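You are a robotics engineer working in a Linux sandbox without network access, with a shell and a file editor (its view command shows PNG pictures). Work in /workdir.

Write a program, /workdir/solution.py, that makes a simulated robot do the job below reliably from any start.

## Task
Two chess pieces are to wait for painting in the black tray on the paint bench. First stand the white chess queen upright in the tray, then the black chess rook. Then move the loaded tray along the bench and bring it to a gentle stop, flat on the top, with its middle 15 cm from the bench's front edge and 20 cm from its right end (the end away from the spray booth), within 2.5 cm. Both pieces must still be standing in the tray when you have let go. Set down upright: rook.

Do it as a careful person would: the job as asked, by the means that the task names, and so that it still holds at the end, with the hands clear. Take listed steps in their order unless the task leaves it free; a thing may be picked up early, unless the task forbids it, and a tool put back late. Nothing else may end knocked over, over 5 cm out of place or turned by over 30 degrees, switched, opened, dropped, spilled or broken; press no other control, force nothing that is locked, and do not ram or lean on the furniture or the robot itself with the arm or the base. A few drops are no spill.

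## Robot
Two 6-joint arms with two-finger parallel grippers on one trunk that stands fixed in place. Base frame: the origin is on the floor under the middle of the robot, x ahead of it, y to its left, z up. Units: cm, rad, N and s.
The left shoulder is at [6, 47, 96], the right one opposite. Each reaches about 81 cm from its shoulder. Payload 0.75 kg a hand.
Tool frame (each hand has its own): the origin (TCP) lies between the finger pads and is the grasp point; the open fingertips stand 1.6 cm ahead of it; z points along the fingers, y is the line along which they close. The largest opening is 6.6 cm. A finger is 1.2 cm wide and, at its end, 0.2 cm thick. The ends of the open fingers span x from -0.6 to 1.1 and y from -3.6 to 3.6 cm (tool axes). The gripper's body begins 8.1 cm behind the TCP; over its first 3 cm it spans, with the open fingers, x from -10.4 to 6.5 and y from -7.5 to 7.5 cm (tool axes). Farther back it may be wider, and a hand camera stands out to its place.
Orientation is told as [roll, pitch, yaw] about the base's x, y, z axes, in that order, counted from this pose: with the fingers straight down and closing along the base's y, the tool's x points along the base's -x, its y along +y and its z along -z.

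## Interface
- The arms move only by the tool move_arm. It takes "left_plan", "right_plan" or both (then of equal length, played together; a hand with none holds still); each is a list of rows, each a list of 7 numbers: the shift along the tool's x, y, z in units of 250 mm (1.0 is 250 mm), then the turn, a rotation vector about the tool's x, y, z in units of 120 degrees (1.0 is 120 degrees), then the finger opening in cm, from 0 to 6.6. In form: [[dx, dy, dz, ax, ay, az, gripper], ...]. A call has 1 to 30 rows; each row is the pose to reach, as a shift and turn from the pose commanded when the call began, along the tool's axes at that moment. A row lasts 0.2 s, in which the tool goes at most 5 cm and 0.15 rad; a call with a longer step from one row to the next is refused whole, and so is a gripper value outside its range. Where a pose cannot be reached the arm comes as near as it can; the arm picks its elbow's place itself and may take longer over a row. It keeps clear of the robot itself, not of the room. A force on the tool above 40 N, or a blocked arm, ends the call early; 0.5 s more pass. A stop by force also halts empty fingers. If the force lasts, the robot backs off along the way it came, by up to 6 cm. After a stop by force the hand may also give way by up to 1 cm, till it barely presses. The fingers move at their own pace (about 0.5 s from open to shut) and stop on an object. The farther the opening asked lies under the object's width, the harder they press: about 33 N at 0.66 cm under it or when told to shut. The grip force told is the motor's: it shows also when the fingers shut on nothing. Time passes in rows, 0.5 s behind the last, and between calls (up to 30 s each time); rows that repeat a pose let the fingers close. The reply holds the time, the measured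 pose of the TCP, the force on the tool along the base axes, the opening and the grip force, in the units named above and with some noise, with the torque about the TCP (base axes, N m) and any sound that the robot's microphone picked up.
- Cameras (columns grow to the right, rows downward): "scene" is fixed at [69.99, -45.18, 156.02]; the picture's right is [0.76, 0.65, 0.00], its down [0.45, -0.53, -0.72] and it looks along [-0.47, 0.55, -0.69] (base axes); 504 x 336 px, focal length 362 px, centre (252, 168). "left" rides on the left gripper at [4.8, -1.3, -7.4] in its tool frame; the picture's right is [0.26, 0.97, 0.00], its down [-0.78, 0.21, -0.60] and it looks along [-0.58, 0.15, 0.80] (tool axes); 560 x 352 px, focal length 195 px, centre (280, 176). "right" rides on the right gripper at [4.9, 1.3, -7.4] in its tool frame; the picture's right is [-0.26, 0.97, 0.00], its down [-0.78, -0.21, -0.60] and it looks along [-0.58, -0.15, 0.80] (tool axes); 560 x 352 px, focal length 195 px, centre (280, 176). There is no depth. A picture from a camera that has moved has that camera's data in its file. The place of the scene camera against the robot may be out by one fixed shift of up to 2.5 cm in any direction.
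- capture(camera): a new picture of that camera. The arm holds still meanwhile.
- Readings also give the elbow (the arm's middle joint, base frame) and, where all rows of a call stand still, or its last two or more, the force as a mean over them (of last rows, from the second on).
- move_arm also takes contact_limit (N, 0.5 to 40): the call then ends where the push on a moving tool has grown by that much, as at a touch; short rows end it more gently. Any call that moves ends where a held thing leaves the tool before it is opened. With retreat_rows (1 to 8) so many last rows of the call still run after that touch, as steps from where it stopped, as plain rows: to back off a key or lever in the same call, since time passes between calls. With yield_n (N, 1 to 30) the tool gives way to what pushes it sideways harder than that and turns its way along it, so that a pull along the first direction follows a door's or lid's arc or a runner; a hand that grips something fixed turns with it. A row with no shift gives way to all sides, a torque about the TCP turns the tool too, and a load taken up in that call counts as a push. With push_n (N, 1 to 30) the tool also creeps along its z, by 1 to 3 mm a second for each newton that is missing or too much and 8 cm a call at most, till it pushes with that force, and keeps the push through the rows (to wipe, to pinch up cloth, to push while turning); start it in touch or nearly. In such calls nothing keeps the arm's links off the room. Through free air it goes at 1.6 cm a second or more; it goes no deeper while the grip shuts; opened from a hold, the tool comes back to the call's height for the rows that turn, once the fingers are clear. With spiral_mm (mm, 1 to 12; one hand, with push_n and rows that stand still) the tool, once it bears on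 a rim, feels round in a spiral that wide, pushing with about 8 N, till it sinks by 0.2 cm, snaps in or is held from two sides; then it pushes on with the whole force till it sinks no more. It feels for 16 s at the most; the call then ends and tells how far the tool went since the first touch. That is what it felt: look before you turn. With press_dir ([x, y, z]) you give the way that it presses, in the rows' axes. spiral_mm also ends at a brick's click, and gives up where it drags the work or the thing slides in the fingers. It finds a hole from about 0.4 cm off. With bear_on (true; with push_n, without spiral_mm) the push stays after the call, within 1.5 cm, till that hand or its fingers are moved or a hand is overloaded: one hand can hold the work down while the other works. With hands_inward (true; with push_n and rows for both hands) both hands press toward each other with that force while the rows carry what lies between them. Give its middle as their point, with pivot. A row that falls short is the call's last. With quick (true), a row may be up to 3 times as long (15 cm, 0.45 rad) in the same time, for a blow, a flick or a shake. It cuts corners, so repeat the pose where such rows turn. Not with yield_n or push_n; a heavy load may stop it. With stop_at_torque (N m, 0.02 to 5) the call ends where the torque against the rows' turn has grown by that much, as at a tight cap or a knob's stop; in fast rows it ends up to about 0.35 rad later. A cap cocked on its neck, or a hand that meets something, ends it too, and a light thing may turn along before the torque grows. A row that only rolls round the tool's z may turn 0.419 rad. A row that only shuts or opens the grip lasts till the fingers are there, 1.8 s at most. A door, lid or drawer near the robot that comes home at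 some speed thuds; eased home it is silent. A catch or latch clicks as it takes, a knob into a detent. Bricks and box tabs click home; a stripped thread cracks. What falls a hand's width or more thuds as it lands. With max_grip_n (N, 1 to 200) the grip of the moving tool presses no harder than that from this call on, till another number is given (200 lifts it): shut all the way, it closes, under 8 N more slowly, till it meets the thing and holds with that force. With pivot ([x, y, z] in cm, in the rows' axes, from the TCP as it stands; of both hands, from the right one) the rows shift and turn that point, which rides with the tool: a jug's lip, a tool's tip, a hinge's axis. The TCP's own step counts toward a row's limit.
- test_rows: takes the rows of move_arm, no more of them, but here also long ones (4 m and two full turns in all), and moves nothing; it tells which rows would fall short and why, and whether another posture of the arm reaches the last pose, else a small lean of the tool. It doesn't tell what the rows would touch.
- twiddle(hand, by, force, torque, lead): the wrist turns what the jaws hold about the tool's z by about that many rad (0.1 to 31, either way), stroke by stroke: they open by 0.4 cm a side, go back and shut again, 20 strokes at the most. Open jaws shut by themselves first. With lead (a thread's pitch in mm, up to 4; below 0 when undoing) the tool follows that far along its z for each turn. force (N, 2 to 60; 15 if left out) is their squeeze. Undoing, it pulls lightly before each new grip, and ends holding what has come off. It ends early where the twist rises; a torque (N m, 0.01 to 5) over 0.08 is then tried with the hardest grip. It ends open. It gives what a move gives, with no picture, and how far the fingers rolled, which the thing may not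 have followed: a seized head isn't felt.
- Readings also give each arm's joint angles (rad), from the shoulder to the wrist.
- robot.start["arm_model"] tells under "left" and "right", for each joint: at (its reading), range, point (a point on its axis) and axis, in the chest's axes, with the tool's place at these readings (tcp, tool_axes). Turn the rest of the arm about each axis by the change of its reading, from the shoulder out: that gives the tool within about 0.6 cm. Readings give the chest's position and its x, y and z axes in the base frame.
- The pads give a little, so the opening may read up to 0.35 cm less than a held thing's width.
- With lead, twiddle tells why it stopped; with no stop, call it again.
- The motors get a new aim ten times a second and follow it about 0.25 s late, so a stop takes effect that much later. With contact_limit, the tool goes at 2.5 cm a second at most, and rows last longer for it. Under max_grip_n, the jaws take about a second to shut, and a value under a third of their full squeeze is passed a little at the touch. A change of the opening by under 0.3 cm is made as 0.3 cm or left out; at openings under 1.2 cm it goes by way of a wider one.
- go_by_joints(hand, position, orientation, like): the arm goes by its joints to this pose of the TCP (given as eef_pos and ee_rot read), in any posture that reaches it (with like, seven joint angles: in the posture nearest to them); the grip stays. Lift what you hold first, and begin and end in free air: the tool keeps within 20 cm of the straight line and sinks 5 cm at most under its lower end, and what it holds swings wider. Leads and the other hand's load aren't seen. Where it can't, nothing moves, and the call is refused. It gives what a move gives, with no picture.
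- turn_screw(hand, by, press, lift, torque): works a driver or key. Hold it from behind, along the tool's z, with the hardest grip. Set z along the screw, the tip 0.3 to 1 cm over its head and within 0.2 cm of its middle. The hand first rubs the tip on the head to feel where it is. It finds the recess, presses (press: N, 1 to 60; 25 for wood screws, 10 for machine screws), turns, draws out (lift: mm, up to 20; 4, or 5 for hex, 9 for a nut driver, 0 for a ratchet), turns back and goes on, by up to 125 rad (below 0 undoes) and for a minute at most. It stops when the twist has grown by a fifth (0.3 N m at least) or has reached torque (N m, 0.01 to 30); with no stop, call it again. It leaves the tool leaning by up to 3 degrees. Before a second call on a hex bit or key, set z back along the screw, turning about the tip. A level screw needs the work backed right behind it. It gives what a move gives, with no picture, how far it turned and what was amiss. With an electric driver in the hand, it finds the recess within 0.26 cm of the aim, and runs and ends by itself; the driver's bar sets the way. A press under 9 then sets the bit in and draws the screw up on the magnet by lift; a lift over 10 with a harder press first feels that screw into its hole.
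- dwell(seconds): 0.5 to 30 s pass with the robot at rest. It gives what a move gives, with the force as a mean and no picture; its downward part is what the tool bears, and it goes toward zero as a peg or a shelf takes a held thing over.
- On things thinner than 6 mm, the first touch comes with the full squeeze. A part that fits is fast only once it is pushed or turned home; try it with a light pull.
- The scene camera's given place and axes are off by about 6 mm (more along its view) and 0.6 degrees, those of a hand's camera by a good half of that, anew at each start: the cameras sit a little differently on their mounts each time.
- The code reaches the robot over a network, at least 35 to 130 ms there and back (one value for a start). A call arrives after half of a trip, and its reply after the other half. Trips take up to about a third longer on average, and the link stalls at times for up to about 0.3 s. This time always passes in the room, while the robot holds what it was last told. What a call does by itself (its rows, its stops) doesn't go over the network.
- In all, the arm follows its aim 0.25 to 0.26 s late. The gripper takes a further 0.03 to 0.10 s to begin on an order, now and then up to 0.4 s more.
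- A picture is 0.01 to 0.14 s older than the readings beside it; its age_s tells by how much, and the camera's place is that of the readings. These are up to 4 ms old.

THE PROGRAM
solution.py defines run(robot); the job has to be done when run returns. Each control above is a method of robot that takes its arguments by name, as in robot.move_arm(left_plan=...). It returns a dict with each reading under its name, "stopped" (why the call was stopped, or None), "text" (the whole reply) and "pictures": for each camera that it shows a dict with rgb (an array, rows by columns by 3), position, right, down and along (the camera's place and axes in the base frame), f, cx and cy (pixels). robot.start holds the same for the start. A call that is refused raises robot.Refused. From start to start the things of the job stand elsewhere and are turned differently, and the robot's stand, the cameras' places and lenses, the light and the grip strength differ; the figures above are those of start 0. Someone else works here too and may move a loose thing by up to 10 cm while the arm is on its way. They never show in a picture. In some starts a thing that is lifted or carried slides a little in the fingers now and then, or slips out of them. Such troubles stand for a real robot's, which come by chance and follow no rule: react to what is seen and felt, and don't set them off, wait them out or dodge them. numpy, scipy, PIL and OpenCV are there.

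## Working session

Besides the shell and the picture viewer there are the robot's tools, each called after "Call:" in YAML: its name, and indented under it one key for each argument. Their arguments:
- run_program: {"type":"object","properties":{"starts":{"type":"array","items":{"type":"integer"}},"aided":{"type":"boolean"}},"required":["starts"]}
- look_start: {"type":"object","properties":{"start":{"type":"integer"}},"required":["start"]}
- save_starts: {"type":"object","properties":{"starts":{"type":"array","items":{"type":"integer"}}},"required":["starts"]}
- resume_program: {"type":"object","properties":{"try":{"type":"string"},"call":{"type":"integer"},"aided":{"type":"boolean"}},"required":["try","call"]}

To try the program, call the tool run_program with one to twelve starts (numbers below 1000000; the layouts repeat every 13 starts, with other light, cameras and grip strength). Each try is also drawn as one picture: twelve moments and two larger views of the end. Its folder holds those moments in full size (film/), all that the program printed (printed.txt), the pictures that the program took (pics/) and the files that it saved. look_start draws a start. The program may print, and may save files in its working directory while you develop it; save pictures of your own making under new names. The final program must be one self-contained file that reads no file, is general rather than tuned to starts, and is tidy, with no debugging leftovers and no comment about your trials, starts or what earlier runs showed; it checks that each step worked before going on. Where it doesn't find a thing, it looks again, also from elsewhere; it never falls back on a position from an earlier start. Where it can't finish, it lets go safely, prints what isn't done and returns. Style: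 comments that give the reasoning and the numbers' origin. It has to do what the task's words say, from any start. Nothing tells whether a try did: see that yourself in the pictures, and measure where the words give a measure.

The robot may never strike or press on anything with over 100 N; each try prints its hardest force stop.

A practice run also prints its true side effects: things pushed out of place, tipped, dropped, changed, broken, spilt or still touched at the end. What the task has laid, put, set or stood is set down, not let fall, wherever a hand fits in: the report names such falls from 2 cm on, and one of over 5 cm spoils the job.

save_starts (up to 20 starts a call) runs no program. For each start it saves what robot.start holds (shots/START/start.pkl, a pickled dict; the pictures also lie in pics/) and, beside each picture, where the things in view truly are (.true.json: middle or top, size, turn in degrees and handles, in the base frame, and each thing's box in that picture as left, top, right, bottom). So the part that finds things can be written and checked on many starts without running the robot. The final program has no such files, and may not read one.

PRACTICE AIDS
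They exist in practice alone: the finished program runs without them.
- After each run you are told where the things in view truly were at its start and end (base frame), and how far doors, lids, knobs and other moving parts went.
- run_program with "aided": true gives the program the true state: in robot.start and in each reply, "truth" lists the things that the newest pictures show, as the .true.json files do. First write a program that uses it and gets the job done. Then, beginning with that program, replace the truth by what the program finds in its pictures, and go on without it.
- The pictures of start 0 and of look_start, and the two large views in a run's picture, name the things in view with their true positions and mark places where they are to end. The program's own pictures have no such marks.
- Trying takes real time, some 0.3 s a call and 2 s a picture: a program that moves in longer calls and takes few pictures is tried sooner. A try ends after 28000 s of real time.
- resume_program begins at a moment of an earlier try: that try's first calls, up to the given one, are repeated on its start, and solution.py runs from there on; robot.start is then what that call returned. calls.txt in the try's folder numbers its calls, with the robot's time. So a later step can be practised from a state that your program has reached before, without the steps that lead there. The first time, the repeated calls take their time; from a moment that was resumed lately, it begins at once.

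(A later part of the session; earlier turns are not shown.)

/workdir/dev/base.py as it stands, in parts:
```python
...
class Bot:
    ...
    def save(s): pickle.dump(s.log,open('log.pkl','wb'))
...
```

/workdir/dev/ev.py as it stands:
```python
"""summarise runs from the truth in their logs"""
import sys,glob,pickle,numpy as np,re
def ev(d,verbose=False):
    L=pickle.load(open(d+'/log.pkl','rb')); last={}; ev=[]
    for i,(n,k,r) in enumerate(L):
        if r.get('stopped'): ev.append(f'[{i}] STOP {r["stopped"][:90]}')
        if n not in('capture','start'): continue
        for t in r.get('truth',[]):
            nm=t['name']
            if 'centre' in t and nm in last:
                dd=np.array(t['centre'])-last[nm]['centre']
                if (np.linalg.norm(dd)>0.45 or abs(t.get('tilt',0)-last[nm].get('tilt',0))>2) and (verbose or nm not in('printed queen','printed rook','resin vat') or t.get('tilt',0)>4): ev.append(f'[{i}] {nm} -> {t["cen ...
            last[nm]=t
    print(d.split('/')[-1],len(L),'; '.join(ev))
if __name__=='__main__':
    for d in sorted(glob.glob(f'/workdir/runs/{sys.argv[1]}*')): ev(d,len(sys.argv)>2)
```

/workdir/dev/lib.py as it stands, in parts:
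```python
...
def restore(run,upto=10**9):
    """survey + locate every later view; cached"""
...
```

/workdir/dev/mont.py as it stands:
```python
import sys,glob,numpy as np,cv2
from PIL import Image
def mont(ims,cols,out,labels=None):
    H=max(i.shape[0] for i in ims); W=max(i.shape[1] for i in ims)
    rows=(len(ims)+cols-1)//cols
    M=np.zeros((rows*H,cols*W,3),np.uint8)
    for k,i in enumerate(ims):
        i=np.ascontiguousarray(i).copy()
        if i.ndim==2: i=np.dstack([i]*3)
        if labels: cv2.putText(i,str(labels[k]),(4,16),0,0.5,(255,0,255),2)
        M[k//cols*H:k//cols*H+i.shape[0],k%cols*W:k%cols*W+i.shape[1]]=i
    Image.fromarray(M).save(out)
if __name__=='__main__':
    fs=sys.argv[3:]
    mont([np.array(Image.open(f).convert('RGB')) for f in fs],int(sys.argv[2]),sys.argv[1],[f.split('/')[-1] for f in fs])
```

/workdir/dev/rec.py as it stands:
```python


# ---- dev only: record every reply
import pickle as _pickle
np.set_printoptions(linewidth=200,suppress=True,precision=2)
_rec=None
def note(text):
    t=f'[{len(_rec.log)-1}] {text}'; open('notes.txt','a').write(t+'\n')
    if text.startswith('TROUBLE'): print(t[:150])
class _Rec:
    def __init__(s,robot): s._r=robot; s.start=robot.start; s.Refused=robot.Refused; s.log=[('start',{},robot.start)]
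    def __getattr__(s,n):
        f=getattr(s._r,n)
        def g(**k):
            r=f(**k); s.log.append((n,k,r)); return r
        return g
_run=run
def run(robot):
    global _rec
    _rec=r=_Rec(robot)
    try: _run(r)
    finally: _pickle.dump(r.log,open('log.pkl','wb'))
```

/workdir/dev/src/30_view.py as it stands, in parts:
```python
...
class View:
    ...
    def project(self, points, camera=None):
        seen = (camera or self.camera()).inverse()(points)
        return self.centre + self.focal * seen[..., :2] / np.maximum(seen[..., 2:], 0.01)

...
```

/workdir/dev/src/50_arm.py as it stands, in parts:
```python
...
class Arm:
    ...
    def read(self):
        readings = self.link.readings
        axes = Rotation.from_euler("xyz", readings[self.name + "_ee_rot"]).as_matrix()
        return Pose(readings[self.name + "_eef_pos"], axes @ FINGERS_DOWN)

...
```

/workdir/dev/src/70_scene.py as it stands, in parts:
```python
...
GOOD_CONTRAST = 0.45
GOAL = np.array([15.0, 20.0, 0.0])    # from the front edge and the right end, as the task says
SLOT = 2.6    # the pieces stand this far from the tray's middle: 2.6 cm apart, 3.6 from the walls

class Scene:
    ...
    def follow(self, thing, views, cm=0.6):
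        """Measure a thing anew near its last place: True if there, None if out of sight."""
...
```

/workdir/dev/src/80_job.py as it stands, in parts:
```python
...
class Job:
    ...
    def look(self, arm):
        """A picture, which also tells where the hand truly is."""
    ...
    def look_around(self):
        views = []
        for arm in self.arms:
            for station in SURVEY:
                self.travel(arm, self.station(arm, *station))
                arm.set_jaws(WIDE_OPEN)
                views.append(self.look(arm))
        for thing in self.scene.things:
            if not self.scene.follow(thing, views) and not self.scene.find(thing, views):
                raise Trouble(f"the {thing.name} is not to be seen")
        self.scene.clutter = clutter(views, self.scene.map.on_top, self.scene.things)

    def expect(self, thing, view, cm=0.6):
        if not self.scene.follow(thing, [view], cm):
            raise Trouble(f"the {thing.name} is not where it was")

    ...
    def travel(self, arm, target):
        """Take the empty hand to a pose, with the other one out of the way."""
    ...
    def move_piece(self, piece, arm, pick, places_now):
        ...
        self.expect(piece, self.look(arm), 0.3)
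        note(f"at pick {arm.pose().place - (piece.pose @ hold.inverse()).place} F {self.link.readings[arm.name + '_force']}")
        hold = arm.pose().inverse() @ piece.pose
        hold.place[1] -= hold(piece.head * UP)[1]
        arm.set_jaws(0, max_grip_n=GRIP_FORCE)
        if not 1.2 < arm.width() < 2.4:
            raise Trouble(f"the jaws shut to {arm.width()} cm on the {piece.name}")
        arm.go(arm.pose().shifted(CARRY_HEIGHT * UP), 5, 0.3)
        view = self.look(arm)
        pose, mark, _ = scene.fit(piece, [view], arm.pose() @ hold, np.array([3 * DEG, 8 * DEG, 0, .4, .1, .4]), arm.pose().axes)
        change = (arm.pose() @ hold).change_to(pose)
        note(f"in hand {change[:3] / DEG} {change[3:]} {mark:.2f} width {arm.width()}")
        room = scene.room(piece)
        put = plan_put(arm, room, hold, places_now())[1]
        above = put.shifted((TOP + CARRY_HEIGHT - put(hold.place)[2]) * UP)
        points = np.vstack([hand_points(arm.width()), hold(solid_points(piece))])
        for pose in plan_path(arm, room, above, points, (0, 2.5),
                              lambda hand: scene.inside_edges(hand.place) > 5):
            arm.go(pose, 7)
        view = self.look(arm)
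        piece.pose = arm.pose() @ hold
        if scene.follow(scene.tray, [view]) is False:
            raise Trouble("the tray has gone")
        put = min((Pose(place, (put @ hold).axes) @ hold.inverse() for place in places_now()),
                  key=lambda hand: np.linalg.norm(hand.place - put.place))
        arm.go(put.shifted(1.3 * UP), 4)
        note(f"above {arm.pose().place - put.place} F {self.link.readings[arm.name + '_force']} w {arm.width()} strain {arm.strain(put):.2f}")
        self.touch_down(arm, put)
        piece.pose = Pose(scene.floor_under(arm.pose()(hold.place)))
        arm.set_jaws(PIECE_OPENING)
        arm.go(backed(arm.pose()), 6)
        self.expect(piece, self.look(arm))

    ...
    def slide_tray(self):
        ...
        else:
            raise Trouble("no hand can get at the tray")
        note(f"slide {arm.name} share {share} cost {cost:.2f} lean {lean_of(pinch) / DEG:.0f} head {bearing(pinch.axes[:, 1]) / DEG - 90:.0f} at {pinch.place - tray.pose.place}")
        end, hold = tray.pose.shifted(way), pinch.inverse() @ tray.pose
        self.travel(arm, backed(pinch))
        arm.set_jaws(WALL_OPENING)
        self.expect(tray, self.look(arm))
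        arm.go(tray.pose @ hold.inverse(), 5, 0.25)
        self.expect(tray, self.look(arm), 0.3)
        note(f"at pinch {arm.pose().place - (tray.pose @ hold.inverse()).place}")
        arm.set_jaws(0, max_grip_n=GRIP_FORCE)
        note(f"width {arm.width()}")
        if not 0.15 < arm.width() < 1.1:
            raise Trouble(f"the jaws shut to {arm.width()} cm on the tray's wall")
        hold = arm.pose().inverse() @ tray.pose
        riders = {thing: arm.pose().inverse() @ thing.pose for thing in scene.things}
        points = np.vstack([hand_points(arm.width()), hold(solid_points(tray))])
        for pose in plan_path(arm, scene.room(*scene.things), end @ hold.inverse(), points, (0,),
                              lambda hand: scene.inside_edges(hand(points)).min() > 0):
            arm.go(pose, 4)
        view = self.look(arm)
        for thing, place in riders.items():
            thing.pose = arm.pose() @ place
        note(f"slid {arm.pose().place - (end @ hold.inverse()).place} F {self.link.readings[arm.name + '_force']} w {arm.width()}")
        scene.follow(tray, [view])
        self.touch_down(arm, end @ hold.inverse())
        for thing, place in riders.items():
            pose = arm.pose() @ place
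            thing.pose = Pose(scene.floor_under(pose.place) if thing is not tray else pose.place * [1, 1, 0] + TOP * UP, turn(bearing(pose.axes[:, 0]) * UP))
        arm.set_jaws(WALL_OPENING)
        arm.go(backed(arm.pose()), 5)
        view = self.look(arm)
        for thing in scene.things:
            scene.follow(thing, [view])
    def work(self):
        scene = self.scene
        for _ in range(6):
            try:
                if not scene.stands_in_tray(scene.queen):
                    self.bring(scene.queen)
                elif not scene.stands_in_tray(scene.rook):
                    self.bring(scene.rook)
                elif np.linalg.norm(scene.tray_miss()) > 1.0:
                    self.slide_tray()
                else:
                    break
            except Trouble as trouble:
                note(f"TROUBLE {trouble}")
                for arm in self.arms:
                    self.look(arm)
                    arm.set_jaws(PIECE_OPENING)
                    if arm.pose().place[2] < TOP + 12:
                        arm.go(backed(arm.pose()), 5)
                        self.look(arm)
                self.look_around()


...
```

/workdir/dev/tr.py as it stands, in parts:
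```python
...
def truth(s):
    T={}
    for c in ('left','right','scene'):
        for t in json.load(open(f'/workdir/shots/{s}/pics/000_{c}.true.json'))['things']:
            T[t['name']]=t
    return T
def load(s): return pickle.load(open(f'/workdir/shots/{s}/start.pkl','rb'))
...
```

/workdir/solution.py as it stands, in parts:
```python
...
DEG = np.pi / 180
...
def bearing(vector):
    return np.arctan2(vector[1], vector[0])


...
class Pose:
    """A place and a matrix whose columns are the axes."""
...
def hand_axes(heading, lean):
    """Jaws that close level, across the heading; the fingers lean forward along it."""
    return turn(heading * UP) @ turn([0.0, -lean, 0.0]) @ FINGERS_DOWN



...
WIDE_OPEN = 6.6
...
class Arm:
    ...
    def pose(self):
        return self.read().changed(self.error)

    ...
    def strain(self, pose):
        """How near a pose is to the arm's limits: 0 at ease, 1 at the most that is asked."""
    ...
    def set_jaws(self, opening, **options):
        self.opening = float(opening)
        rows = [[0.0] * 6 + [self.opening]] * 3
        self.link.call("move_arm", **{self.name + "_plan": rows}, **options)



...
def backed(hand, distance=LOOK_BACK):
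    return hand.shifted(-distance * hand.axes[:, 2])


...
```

```bash
cd /workdir/dev; ls ../runs; python - <<'E'
import pickle
L=pickle.load(open('/workdir/runs/010_start8/log.pkl','rb'))
for t in L[0][2]['truth']: print(t)
for i,(n,k,r) in enumerate(L[:60]):
    if n=='capture': print(i,[t['name'] for t in r['truth']])
print(L[20][2]['text'])
E
cat ../runs/010_start8/notes.txt | cut -c1-170
```

```text
002_start0
003_start10
007_start0
007_start25
007_start4
007_start45
007_start62
007_start8
008_start10
009_start0
009_start4
010_start1
010_start11
010_start12
010_start13
010_start2
010_start3
010_start4
010_start5
010_start6
010_start7
010_start8
010_start9
{'name': 'printed queen', 'centre': [37.2, -3.0, 92.9], 'size': [2.6, 2.5, 5.8], 'yaw': 117.0, 'tilt': 0, 'foot_top_z': [90.0, 95.8]}
{'name': 'vat', 'top': [55.4, 13.9, 90.4], 'size': [10.9, 7.5], 'yaw': 90.0}
{'name': 'printed rook', 'centre': [35.9, 1.8, 92.3], 'size': [2.6, 2.5, 4.6], 'yaw': 132.0, 'tilt': 0, 'foot_top_z': [90.0, 94.6]}
{'name': 'resin vat', 'centre': [55.4, 13.9, 91.5], 'size': [16.0, 11.0, 3.0], 'yaw': 90.0, 'tilt': 0, 'foot_top_z': [90.0, 93.0]}
{'name': 'paint bench front top', 'top': [48.5, 12.5, 90.0], 'size': [65.0, 27.0], 'yaw': -90.0}
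{'name': 'printed mount', 'centre': [48.7, -19.5, 91.0], 'size': [5.0, 3.6, 2.0], 'yaw': 90.0, 'tilt': 0, 'foot_top_z': [90.0, 92.0]}
{'name': 'paint bench second drawer', 'centre': [55.0, 7.3, 76.8], 'handles': [[31.9, 7.3, 78.5]], 'moves': 'slides', 'axis': [-1.0, 0.0, 0.0], 'now': 0.0, 'shut_open': [0.0, 36.0]}
8 ['printed queen', 'vat', 'printed rook', 'resin vat', 'paint bench front top', 'printed mount']
10 ['printed queen', 'vat', 'printed rook', 'resin vat', 'paint bench front top', 'printed mount', 'paint bench second drawer']
12 ['printed queen', 'vat', 'printed rook', 'resin vat', 'paint bench front top', 'paint bench second drawer', 'printed mount', 'sponge']
14 ['printed queen', 'vat', 'printed rook', 'resin vat', 'paint bench front top', 'paint bench second drawer', 'printed mount', 'sponge', 'spray cleaner', 'art brush', 'art brush', 'art brush']
17 ['printed queen', 'vat', 'printed rook', 'resin vat', 'paint bench front top', 'printed mount']
19 ['printed queen', 'vat', 'printed rook', 'resin vat', 'paint bench front top', 'printed mount', 'sponge']
21 ['printed queen', 'vat', 'printed rook', 'resin vat', 'paint bench front top', 'printed mount', 'sponge', 'paint bench second drawer']
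23 ['printed queen', 'vat', 'printed rook', 'resin vat', 'paint bench front top', 'printed mount', 'sponge']
27 ['printed queen', 'vat', 'printed rook', 'resin vat', 'paint bench front top', 'printed mount', 'sponge']
29 ['printed queen', 'vat', 'printed rook', 'resin vat', 'paint bench front top', 'printed mount', 'sponge']
33 ['printed queen', 'vat', 'printed rook', 'resin vat', 'paint bench front top', 'printed mount', 'sponge']
37 ['printed queen', 'vat', 'printed rook', 'resin vat', 'paint bench front top', 'sponge', 'art brush', 'art brush', 'printed mount', 'art brush', 'tall glass', 'spray cleaner', 'spray cleaner trigger']
42 ['printed queen', 'vat', 'printed rook', 'resin vat', 'paint bench front top', 'sponge', 'printed mount', 'tall glass', 'spray cleaner', 'spray cleaner trigger']
45 ['printed queen', 'vat', 'printed rook', 'resin vat', 'paint bench front top', 'printed mount', 'paint bench second drawer', 'sponge']
46 ['printed queen', 'vat', 'printed rook', 'resin vat', 'paint bench front top', 'printed mount', 'paint bench second drawer', 'sponge']
49 ['printed queen', 'vat', 'printed rook', 'resin vat', 'paint bench front top', 'printed mount', 'paint bench second drawer', 'sponge']
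50 ['printed queen', 'vat', 'printed rook', 'resin vat', 'paint bench front top', 'printed mount', 'paint bench second drawer', 'sponge']
54 ['printed queen', 'vat', 'printed rook', 'resin vat', 'paint bench front top', 'printed mount']
57 ['printed queen', 'vat', 'printed rook', 'resin vat', 'paint bench front top', 'printed mount', 'paint bench second drawer']
t: 29.8
left_eef_pos: [21.82, 36.51, 110.2]
left_ee_rot: [0.005, -0.192, -0.618]
left_force: [8.3, -2.8, 7.0]
left_torque: [-0.03, 0.07, -0.04]
left_width: 6.59
left_gripper_force: 0.2
left_joint angles: [0.583, -0.674, 0.0, 2.021, 0.002, 1.604, -0.035]
left_elbow: [-5.7, 54.69, 123.21]
right_eef_pos: [41.02, -13.85, 107.01]
right_ee_rot: [0.005, -0.171, 0.611]
right_force: [-15.5, -12.3, -9.9]
right_torque: [0.15, -0.31, -0.02]
right_width: 6.59
right_gripper_force: 0.1
right_joint angles: [0.766, 0.321, 0.0, 1.112, -0.021, 1.539, 0.154]
right_elbow: [16.9, -36.49, 122.6]
right joints allow a turn about the tool's z of: [2.793, -3.142]
chest position: [-0.01, -0.01, 96.0]
chest axes: [[1.0, 0.0, 0.0], [0.0, 1.0, 0.0], [0.0, 0.0, 1.0]]
[24] find tray [55.43 13.76 90.  ] 0.85
[24] find queen [37.14 -3.35 90.  ] 0.85
[24] find rook [35.85  1.42 90.  ] 0.81
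[24] corner [ 33.64 -25.51  90.  ] 0.4
[24] direct cost 0.22
[24] plan queen left lean 35 head -75 strain 0.21
[27] follow queen [-0.04 -0.22] 0.79 shown 1.00
[29] look left agree 22 d [-0.21 -0.05 -0.17] [ 0.01  0.16 -0.01]
[29] follow queen [0.05 0.13] 0.80 shown 0.89
[29] at pick [-0.05  0.12 -0.07] F [-9.7, 16.5, -1.1]
[33] in hand [-7.18 -3.25  0.83] [-0.1   0.37 -0.  ] 0.85 width 1.64
[37] follow tray [-0.3  -0.03] 0.75 shown 0.41
[38] above [0.06 0.03 1.22] F [5.5, -3.1, 6.3] w 1.64 strain 0.07
[39] touch [ 0.04 -0.12  0.09] short 0.59 F [4.6, -3.1, 10.7] w 1.64 None
[42] follow queen [-0.32  0.14] 0.83 shown 1.00
[42] direct cost 0.21
[42] plan rook left lean 25 head -60 strain 0.04
[45] follow rook [0.18 0.16] 0.00 shown 1.00
[45] TROUBLE the rook is not where it was
[76] follow tray [0.33 0.04] 0.84 shown 5.54
[76] follow queen [-0.19 -0.14] 0.81 shown 6.26
[76] follow rook [-2.48 -0.06] 0.14 shown 1.61
[76] find rook [44.04  2.17 90.  ] 0.74
[76] direct cost 0.33
[76] plan rook left lean 25 head -45 strain 0.05
[80] follow rook [-0.02 -0.04] 0.72 shown 1.00
[82] follow rook [-0.08  0.03] 0.70 shown 1.00
[82] at pick [-0.02  0.12 -0.12] F [-13.2, 14.6, -1.6]
[86] in hand [ 1.88 -1.14  1.04] [ 0.1  -0.   -0.36] 0.82 width 1.72
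[91] follow tray [-0.22 -0.1 ] 0.61 shown 0.52
[92] above [ 0.08 -0.02  1.09] F [6.9, -2.8, 5.6] w 1.72 strain 0.32
[93] touch [ 0.09 -0.16  0.28] short 0.78 F [7.2, -3.6, 12.9] w 1.72 None
[96] follow rook [-0.11  0.07] 0.79 shown 1.00
[96] slide left share 1 cost 1.69 lean 35 head 1 at [-0.9   7.64  3.02]
[99] follow tray [ 0.31 -0.07] 0.65 shown 0.47
[103] follow tray [-0.08 -0.11] 0.47 shown 0.32
[103] at pinch [-0.06  0.02  0.19]
[104] width 0.59
[106] slid [-0.02  0.36 -0.09] F [-12.0, 21.7, 0.9] w 0.59
[106] follow tray [1.13 0.91] 0.24 shown 0.24
[107] touch [ 0.06  0.09 -0.18] short 0.32 F [-11.8, 18.4, 2.3] w 0.59 None
[110] follow tray [ 0.15 -0.07] 0.63 shown 0.53
[110] follow queen [ 0.64 -0.32] 0.84 shown 0.97
[110] follow rook [-1.14  1.25] 0.74 shown 0.86
```

View /workdir/start0/pics/000_scene.png

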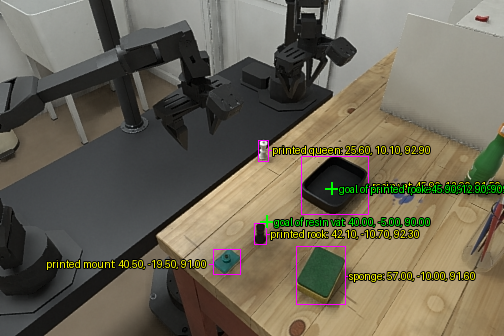

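```bash
cd /workdir/dev; python - <<'E'
from PIL import Image
im=Image.open('/workdir/start0/pics/000_scene.png').crop((150,190,504,300)).resize((1416,440),Image.BICUBIC); im.save('m2.png')
import pickle,glob
for d in sorted(glob.glob('/workdir/runs/01*')+glob.glob('/workdir/runs/009*')):
    L=pickle.load(open(d+'/log.pkl','rb'))
    t=[t for t in L[0][2]['truth'] if 'front top' in t['name']]
    print(d[-8:],t,[l.strip() for l in open(d+'/notes.txt') if 'corner' in l])
E
ls ../runs/010_start8 ../runs/010_start8/film; ls /workdir /workdir/shots | head -40
```

```text
../runs/010_start8:
calls.txt
film
film.png
log.pkl
notes.txt
pics
printed.txt
solution.py

../runs/010_start8/film:
00_0s.png
01_11s.png
02_30s.png
03_62s.png
04_77s.png
05_89s.png
06_109s.png
07_122s.png
08_145s.png
09_163s.png
10_194s.png
11_206s.png
/workdir:
dev
pics
runs
shots
solution.py
start0

/workdir/shots:
0
1
10
11
12
13
14
15
16
17
18
19
2
20
21
22
23
24
25
26
27
28
29
3
30
31
32
33
34
35
36Traceback (most recent call last):
  File "<stdin>", line 7, in <module>
FileNotFoundError: [Errno 2] No such file or directory: '/workdir/runs/009_start0/notes.txt'
```

View /workdir/dev/m2.png

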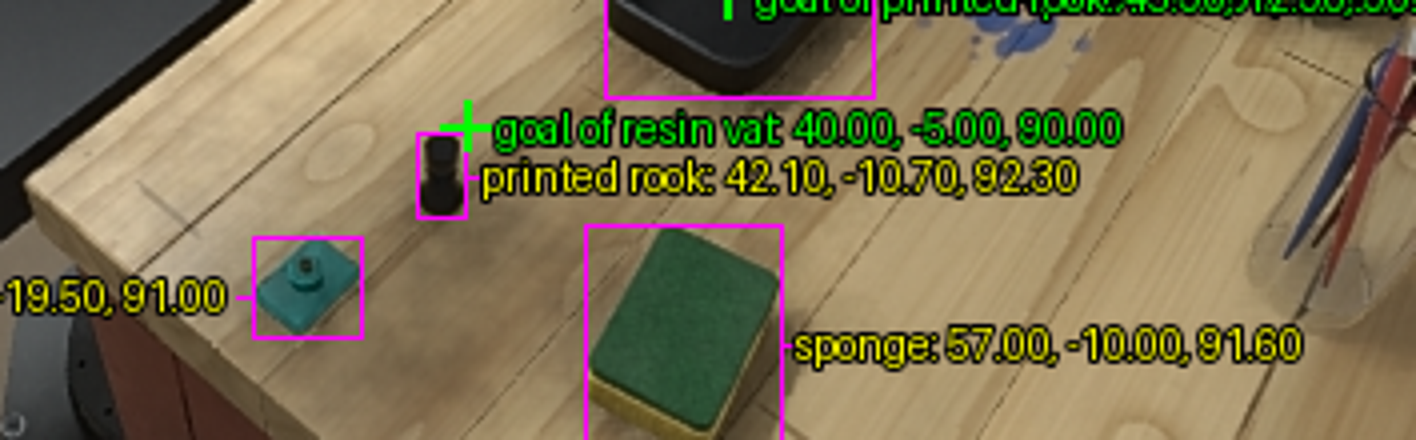

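View /workdir/runs/010_start8/film.png

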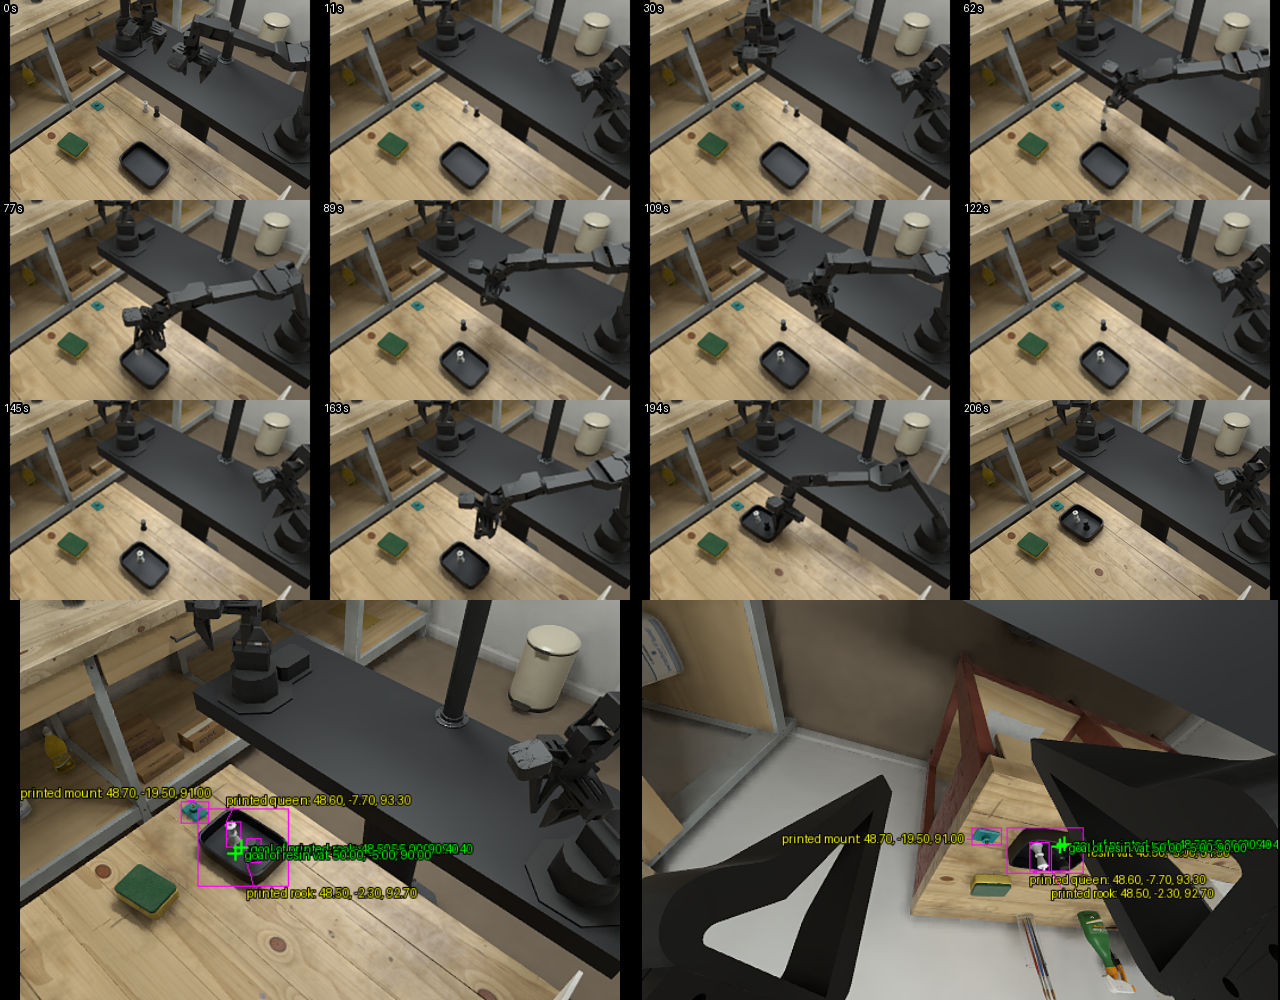

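```bash
cd /workdir/dev; python - <<'E'
import pickle,glob
for d in sorted(glob.glob('/workdir/runs/01*')):
    L=pickle.load(open(d+'/log.pkl','rb'))
    t=[t['top'] for t in L[0][2]['truth'] if 'front top' in t['name']]
    print(d[-8:],t,[l.strip() for l in open(d+'/notes.txt') if 'corner' in l])
E
```

```text
0_start1 [[43.5, 12.5, 90.0]] ['[24] corner [ 28.75 -25.31  90.  ] 0.3']
_start11 [[43.5, 12.5, 90.0]] ['[24] corner [ 28.75 -25.53  90.  ] 0.2']
_start12 [[43.5, 17.5, 90.0]] ['[24] corner [ 28.76 -20.26  90.  ] 0.6']
_start13 [[38.5, 12.5, 90.0]] ['[24] corner [ 24.25 -25.25  90.  ] 0.4']
0_start2 [[38.5, 7.5, 90.0]] ['[24] corner [ 24.25 -30.09  90.  ] 0.2']
0_start3 [[43.5, 12.5, 90.0]] ['[24] corner [ 29.32 -25.73  90.  ] 0.6']
0_start4 [[48.5, 7.5, 90.0]] ['[24] corner [ 34.26 -29.76  90.  ] 0.3']
0_start5 [[38.5, 17.5, 90.0]] ['[24] corner [ 24.25 -20.25  90.  ] 0.4']
0_start6 [[38.5, 17.5, 90.0]] ['[24] corner [ 23.72 -20.3   90.  ] 0.0']
0_start7 [[38.5, 17.5, 90.0]] ['[24] corner [ 24.5  -20.07  90.  ] 0.5']
0_start8 [[48.5, 12.5, 90.0]] ['[24] corner [ 33.64 -25.51  90.  ] 0.4']
0_start9 [[38.5, 12.5, 90.0]] ['[24] corner [ 23.49 -25.09  90.  ] -0.3']
```

```bash
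cd /workdir/dev; python - <<'E'
import re
s=open('ev.py').read()
s=s.replace("            nm=t['name']\n","            nm=t['name']\n            if 'brush' in nm: continue\n")
open('ev.py','w').write(s)
E
python ev.py 010 | cut -c1-400; python - <<'E'
import pickle,glob,numpy as np
for d in sorted(glob.glob('/workdir/runs/010*')):
    L=pickle.load(open(d+'/log.pkl','rb')); N=open(d+'/notes.txt').read().splitlines()
    s=[n for n in N if '] slide ' in n][-1]; i0=int(s[1:s.index(']')])
    print(d[-7:],s[s.index(']')+2:][:70],[n[n.index(']')+2:][:40] for n in N if 'slid ' in n][-1:])
    o=''
    for i,(n,k,r) in enumerate(L):
        if i>i0 and n=='capture':
            T={t['name']:t for t in r['truth']}
            if 'resin vat' in T:
                t=T['resin vat']; o+=f"  {t['centre']} y{t['yaw']:.0f} t{t['tilt']}"
    print(o)
E
```

```text
010_start1 98 
010_start11 78 
010_start12 100 
010_start13 75 
010_start2 117 
010_start3 78 
010_start4 174 
010_start5 79 
010_start6 80 
010_start7 98 
010_start8 113 
010_start9 77 
_start1 slide left share 1 cost 2.11 lean 35 head 1 at [-0.87  7.64  3.02] ['slid [-0.16 -0.07 -0.07] F [-7.8, 19.7, ']
  [48.9, 18.6, 91.5] y90 t0  [48.9, 18.6, 91.5] y90 t0  [43.9, -4.9, 91.5] y97 t0  [43.9, -5.0, 91.5] y96 t0
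start11 slide left share 1 cost 1.85 lean 35 head 0 at [-0.77  7.65  3.02] ['slid [-0.08  0.03  0.12] F [-7.3, 19.8, ']
  [57.1, 13.7, 91.5] y90 t0  [57.1, 13.7, 91.5] y90 t0  [43.9, -4.8, 91.6] y93 t1  [43.8, -4.9, 91.5] y92 t0
start12 slide left share 1 cost 1.64 lean 35 head 2 at [-0.96  7.63  3.02] ['slid [-0.12  0.11 -0.26] F [-8.9, 17.8, ']
  [41.2, 20.6, 91.5] y90 t0  [41.2, 20.6, 91.5] y90 t0  [42.7, 0.0, 91.6] y86 t1  [42.8, -0.4, 91.5] y86 t0
start13 slide left share 1 cost 2.14 lean 35 head 1 at [-0.82  7.65  3.02] ['slid [-0.12  0.29  0.03] F [-7.5, 20.8, ']
  [45.9, 12.9, 91.5] y90 t0  [45.9, 12.9, 91.5] y90 t0  [38.8, -4.7, 91.5] y92 t0  [38.8, -5.1, 91.5] y91 t0
_start2 slide left share 1 cost 1.41 lean 35 head 1 at [-0.93  7.63  3.02] ['slid [-0.17 -0.11 -0.51] F [-8.4, 22.6, ']
  [34.5, 23.3, 91.5] y90 t0  [34.5, 23.3, 91.5] y90 t0  [38.3, -9.5, 91.5] y91 t0  [38.3, -9.6, 91.5] y91 t0
_start3 slide left share 1 cost 1.68 lean 35 head 1 at [-0.82  7.65  3.02] ['slid [-0.09  0.41 -0.21] F [-8.4, 19.0, ']
  [48.2, 10.3, 91.5] y90 t0  [48.2, 10.3, 91.5] y90 t0  [42.9, -4.5, 91.6] y86 t0  [43.0, -5.1, 91.5] y86 t0
_start4 slide left share 1 cost 2.52 lean 45 head -1 at [-0.89  7.67  2.94] []
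  [49.6, 12.4, 91.5] y90 t0  [49.6, 12.4, 91.5] y90 t0  [49.6, 12.4, 91.5] y90 t0  [49.6, 12.4, 91.5] y90 t0  [49.6, 12.4, 91.5] y90 t0  [49.6, 12.4, 91.5] y90 t0  [49.6, 12.4, 91.5] y90 t0  [49.6, 12.4, 91.5] y90 t0  [49.6, 12.4, 91.5] y90 t0  [49.6, 12.4, 91.5] y90 t0  [49.6, 12.4, 91.5] y90 t0  [49.6, 12.4, 91.5] y90 t0  [49.6, 12.4, 91.5] y90 t0
_start5 slide left share 1 cost 1.47 lean 25 head 1 at [-0.64  7.64  3.05] ['slid [-0.29 -0.12 -0.13] F [-11.2, 16.6,']
  [38.4, 18.6, 91.5] y90 t0  [38.4, 18.6, 91.5] y90 t0  [38.7, 0.1, 91.5] y94 t0  [38.8, 0.1, 91.5] y93 t0
_start6 slide left share 1 cost 1.72 lean 25 head 1 at [-0.62  7.65  3.05] ['slid [-0.52 -0.03  0.11] F [-7.6, 16.0, ']
  [35.9, 32.6, 91.5] y90 t0  [35.9, 32.6, 91.5] y90 t0  [38.2, 0.5, 91.5] y93 t0  [38.4, 0.2, 91.5] y92 t0
_start7 slide left share 1 cost 1.42 lean 35 head 2 at [-1.02  7.62  3.02] ['slid [-0.17  0.06 -0.2 ] F [-6.6, 17.4, ']
  [39.9, 34.1, 91.5] y90 t0  [39.9, 34.1, 91.5] y90 t0  [38.0, 0.6, 91.6] y95 t0  [38.1, 0.3, 91.5] y94 t0
_start8 slide left share 1 cost 1.69 lean 35 head 1 at [-0.9   7.64  3.02] ['slid [-0.02  0.36 -0.09] F [-12.0, 21.7,']
  [55.4, 13.9, 91.5] y90 t0  [55.4, 13.9, 91.5] y90 t0  [48.5, -4.6, 91.5] y95 t0  [48.5, -5.0, 91.5] y94 t0
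_start9 slide left share 1 cost 1.54 lean 25 head 0 at [-0.52  7.65  3.05] ['slid [-0.14 -0.24 -0.07] F [-9.0, 20.1, ']
  [35.2, 17.2, 91.5] y90 t0  [35.2, 17.2, 91.5] y90 t0  [38.0, -5.4, 91.5] y90 t0  [38.0, -5.4, 91.5] y90 t0
```

```bash
cd /workdir/dev; cat > c1.py <<'E'
from lib import *
ims=[];labs=[]
for d in sorted(glob.glob('/workdir/runs/010*')):
    run=d.split('/')[-1]
    N=open(d+'/notes.txt').read().splitlines()
    s=[n for n in N if '] slide ' in n][0]; i0=int(s[1:s.index(']')])
    L,sc,V,S=restore(run)
    for i in [i0]:
        v=V[i]; t=v.truth['printed rook']; p=v.project(np.array(t['centre']))
        x,y=int(p[0]),int(p[1]); im=np.pad(v.raw,((90,90),(90,90),(0,0)))[y:y+180,x:x+180].astype(float)
        im=(np.clip(im/110,0,1)**0.7*255).astype('u1')
        ims.append(cv2.resize(im,None,fx=2,fy=2,interpolation=cv2.INTER_CUBIC)); labs.append(run[4:])
mont(ims,4,'m1.png',labs)
E
time python c1.py
```

```text
real	3m11.026s
user	3m28.602s
sys	0m5.194s
```

View /workdir/dev/m1.png

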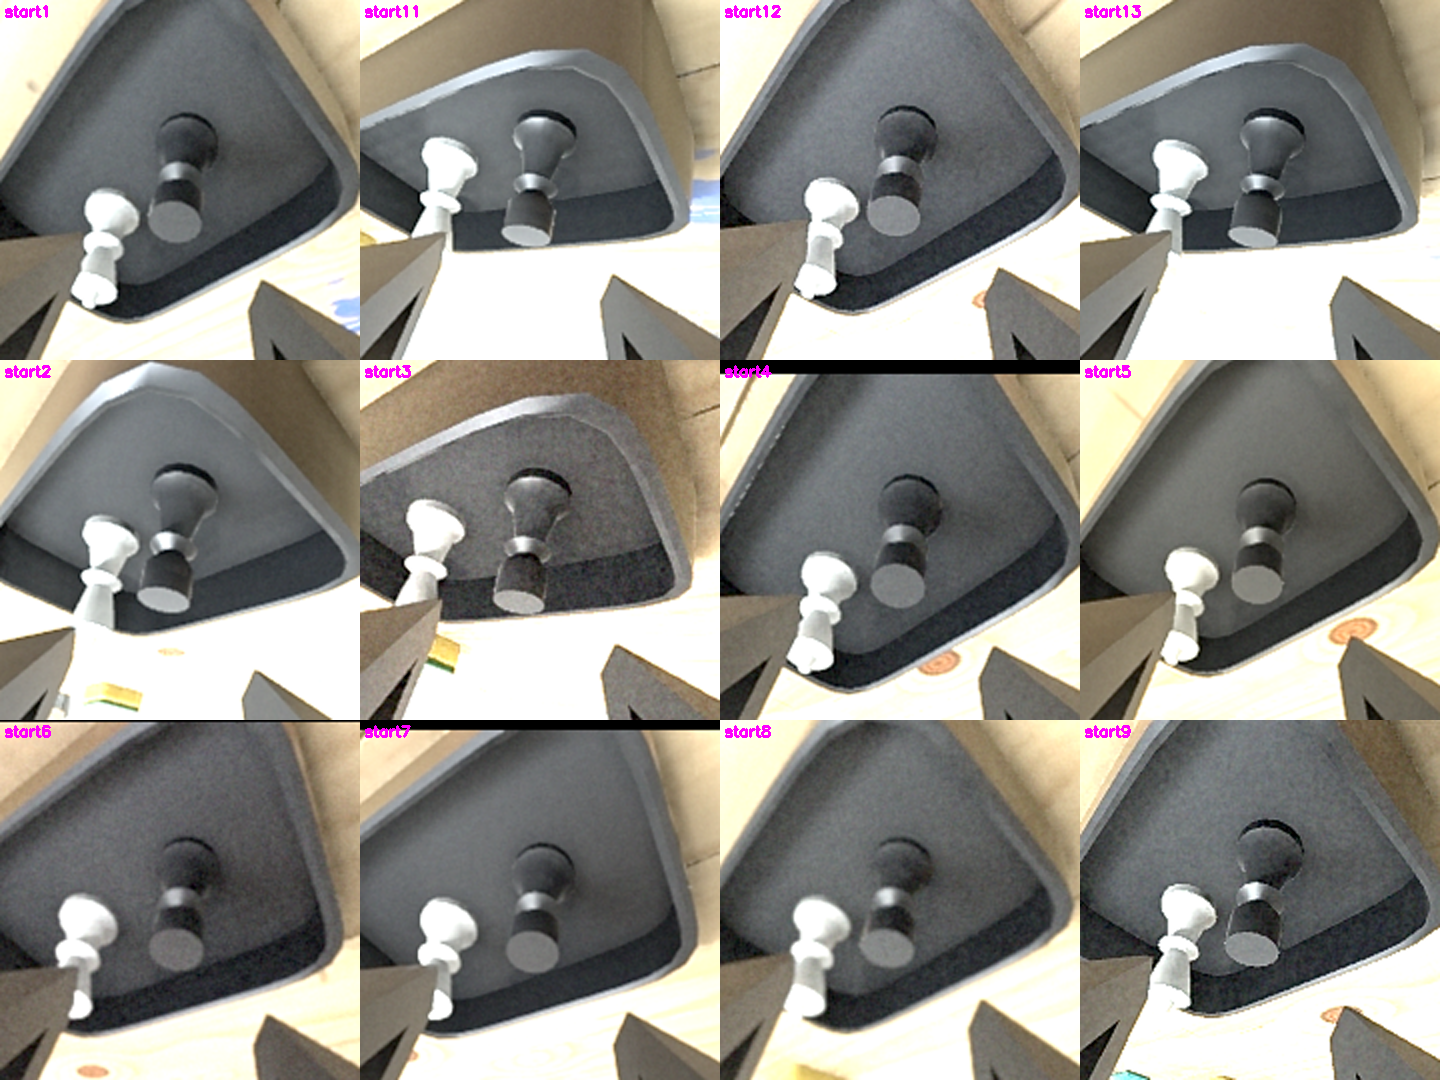

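```bash
cd /workdir/dev; python - <<'E'
import pickle,numpy as np
L=pickle.load(open('/workdir/runs/010_start8/log.pkl','rb'))
for i,(n,k,r) in enumerate(L[:48]):
    if i<24: continue
    T={t['name']:t for t in r.get('truth',[])}
    print(i,n,r.get('t'),r.get('left_eef_pos'),T.get('printed rook',{}).get('centre'),r.get('sound'))
print([k for k in L[30][2]])
E
cat ../runs/010_start8/printed.txt
```

```text
24 move_arm 37.5 [21.74, 36.53, 110.16] [35.9, 1.8, 92.3] None
25 move_arm 62.1 [36.4, 0.23, 99.78] [44.1, 2.5, 92.3] None
26 move_arm 63.5 [36.39, 0.14, 99.84] [44.1, 2.5, 92.3] None
27 capture None None [44.1, 2.5, 92.3] None
28 move_arm 65.7 [37.22, -3.34, 95.08] [44.1, 2.5, 92.3] None
29 capture None None [44.1, 2.5, 92.3] None
30 move_arm 68.1 [37.27, -3.59, 95.2] [44.1, 2.5, 92.3] None
31 move_arm 69.9 [37.13, -3.48, 98.81] [44.1, 2.5, 92.3] None
32 move_arm 70.8 [37.36, -3.75, 99.51] [44.1, 2.5, 92.3] None
33 capture None None [44.1, 2.5, 92.3] None
34 move_arm 72.4 [37.32, -3.55, 102.12] [44.1, 2.5, 92.3] None
35 move_arm 76.6 [55.47, 11.26, 101.85] [44.1, 2.5, 92.3] None
36 move_arm 77.8 [55.6, 11.31, 99.54] [44.1, 2.5, 92.3] None
37 capture None None [44.1, 2.5, 92.3] None
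38 move_arm 79.7 [55.14, 11.26, 96.66] [44.1, 2.5, 92.3] None
39 move_arm 81.7 [55.12, 11.11, 95.53] [44.1, 2.5, 92.3] None
40 move_arm 83.9 [55.16, 11.15, 95.55] [44.1, 2.5, 92.3] None
41 move_arm 85.9 [51.42, 13.08, 100.59] [44.1, 2.5, 92.3] None
42 capture None None [44.1, 2.5, 92.3] None
43 move_arm 89.5 [34.49, 4.02, 101.18] [44.1, 2.5, 92.3] None
44 move_arm 90.7 [34.49, 3.99, 101.18] [44.1, 2.5, 92.3] None
45 capture None None [44.1, 2.5, 92.3] None
46 capture None None [44.1, 2.5, 92.3] None
47 move_arm 92.6 [34.49, 3.98, 101.15] [44.1, 2.5, 92.3] None
['stopped', 'text', 't', 'left_eef_pos', 'left_ee_rot', 'left_force', 'left_mean force', 'left_torque', 'left_width', 'left_gripper_force', 'left_joint angles', 'left_elbow', 'right_eef_pos', 'right_ee_rot', 'right_force', 'right_mean force', 'right_torque', 'right_width', 'right_gripper_force', 'right_joint angles', 'right_elbow', "left joints allow a turn about the tool's z of", 'chest position', 'chest axes', 'truth', 'pictures']
[45] TROUBLE the rook is not where it was
```

```bash
cd /workdir/dev; python - <<'E'
s=open('src/70_scene.py').read()
s=s.replace('''GOAL = np.array([15.0, 20.0, 0.0])    # from the front edge and the right end, as the task says
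''','''# The task says 15 cm from the front edge and 20 from the right end. The lip that the cameras
# see juts 1 cm beyond the bench's nominal front, and 15.5 is near enough to 15 from either.
GOAL = np.array([15.5, 20.0, 0.0])
''')
open('src/70_scene.py','w').write(s)
s=open('src/80_job.py').read()
s=s.replace('''        self.expect(tray, self.look(arm), 0.3)
        note(f"at pinch''','''        self.look(arm)
        note(f"at pinch''')
s=s.replace('''        scene.follow(tray, [view])
        self.touch_down''','''        self.touch_down''')
s=s.replace('''        view = self.look(arm)
        for thing in scene.things:
            scene.follow(thing, [view])
''','''        self.look(arm)
        views = self.inspect(arm, tray.pose.place)
        for thing in scene.things:
            scene.follow(thing, views)
''')
s=s.replace('''    def expect(self''','''    def inspect(self, arm, point):
        """Pictures of a place from three sides, from 20 cm off."""
        views = []
        for aside in (-45, 0, 45):
            axes = hand_axes(bearing(point - arm.shoulder) + aside * DEG, 15 * DEG)
            lookout = backed(Pose(point, axes), 13)
            if arm.strain(lookout) < 1:
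                self.travel(arm, lookout)
                arm.set_jaws(WIDE_OPEN)
                views.append(self.look(arm))
        return views

    def expect(self''')
s=s.replace("for _ in range(6):\n            try","for _ in range(10):\n            try")
open('src/80_job.py','w').write(s)
E
cat src/*.py rec.py > ../solution.py
```

```text
(no output)
```

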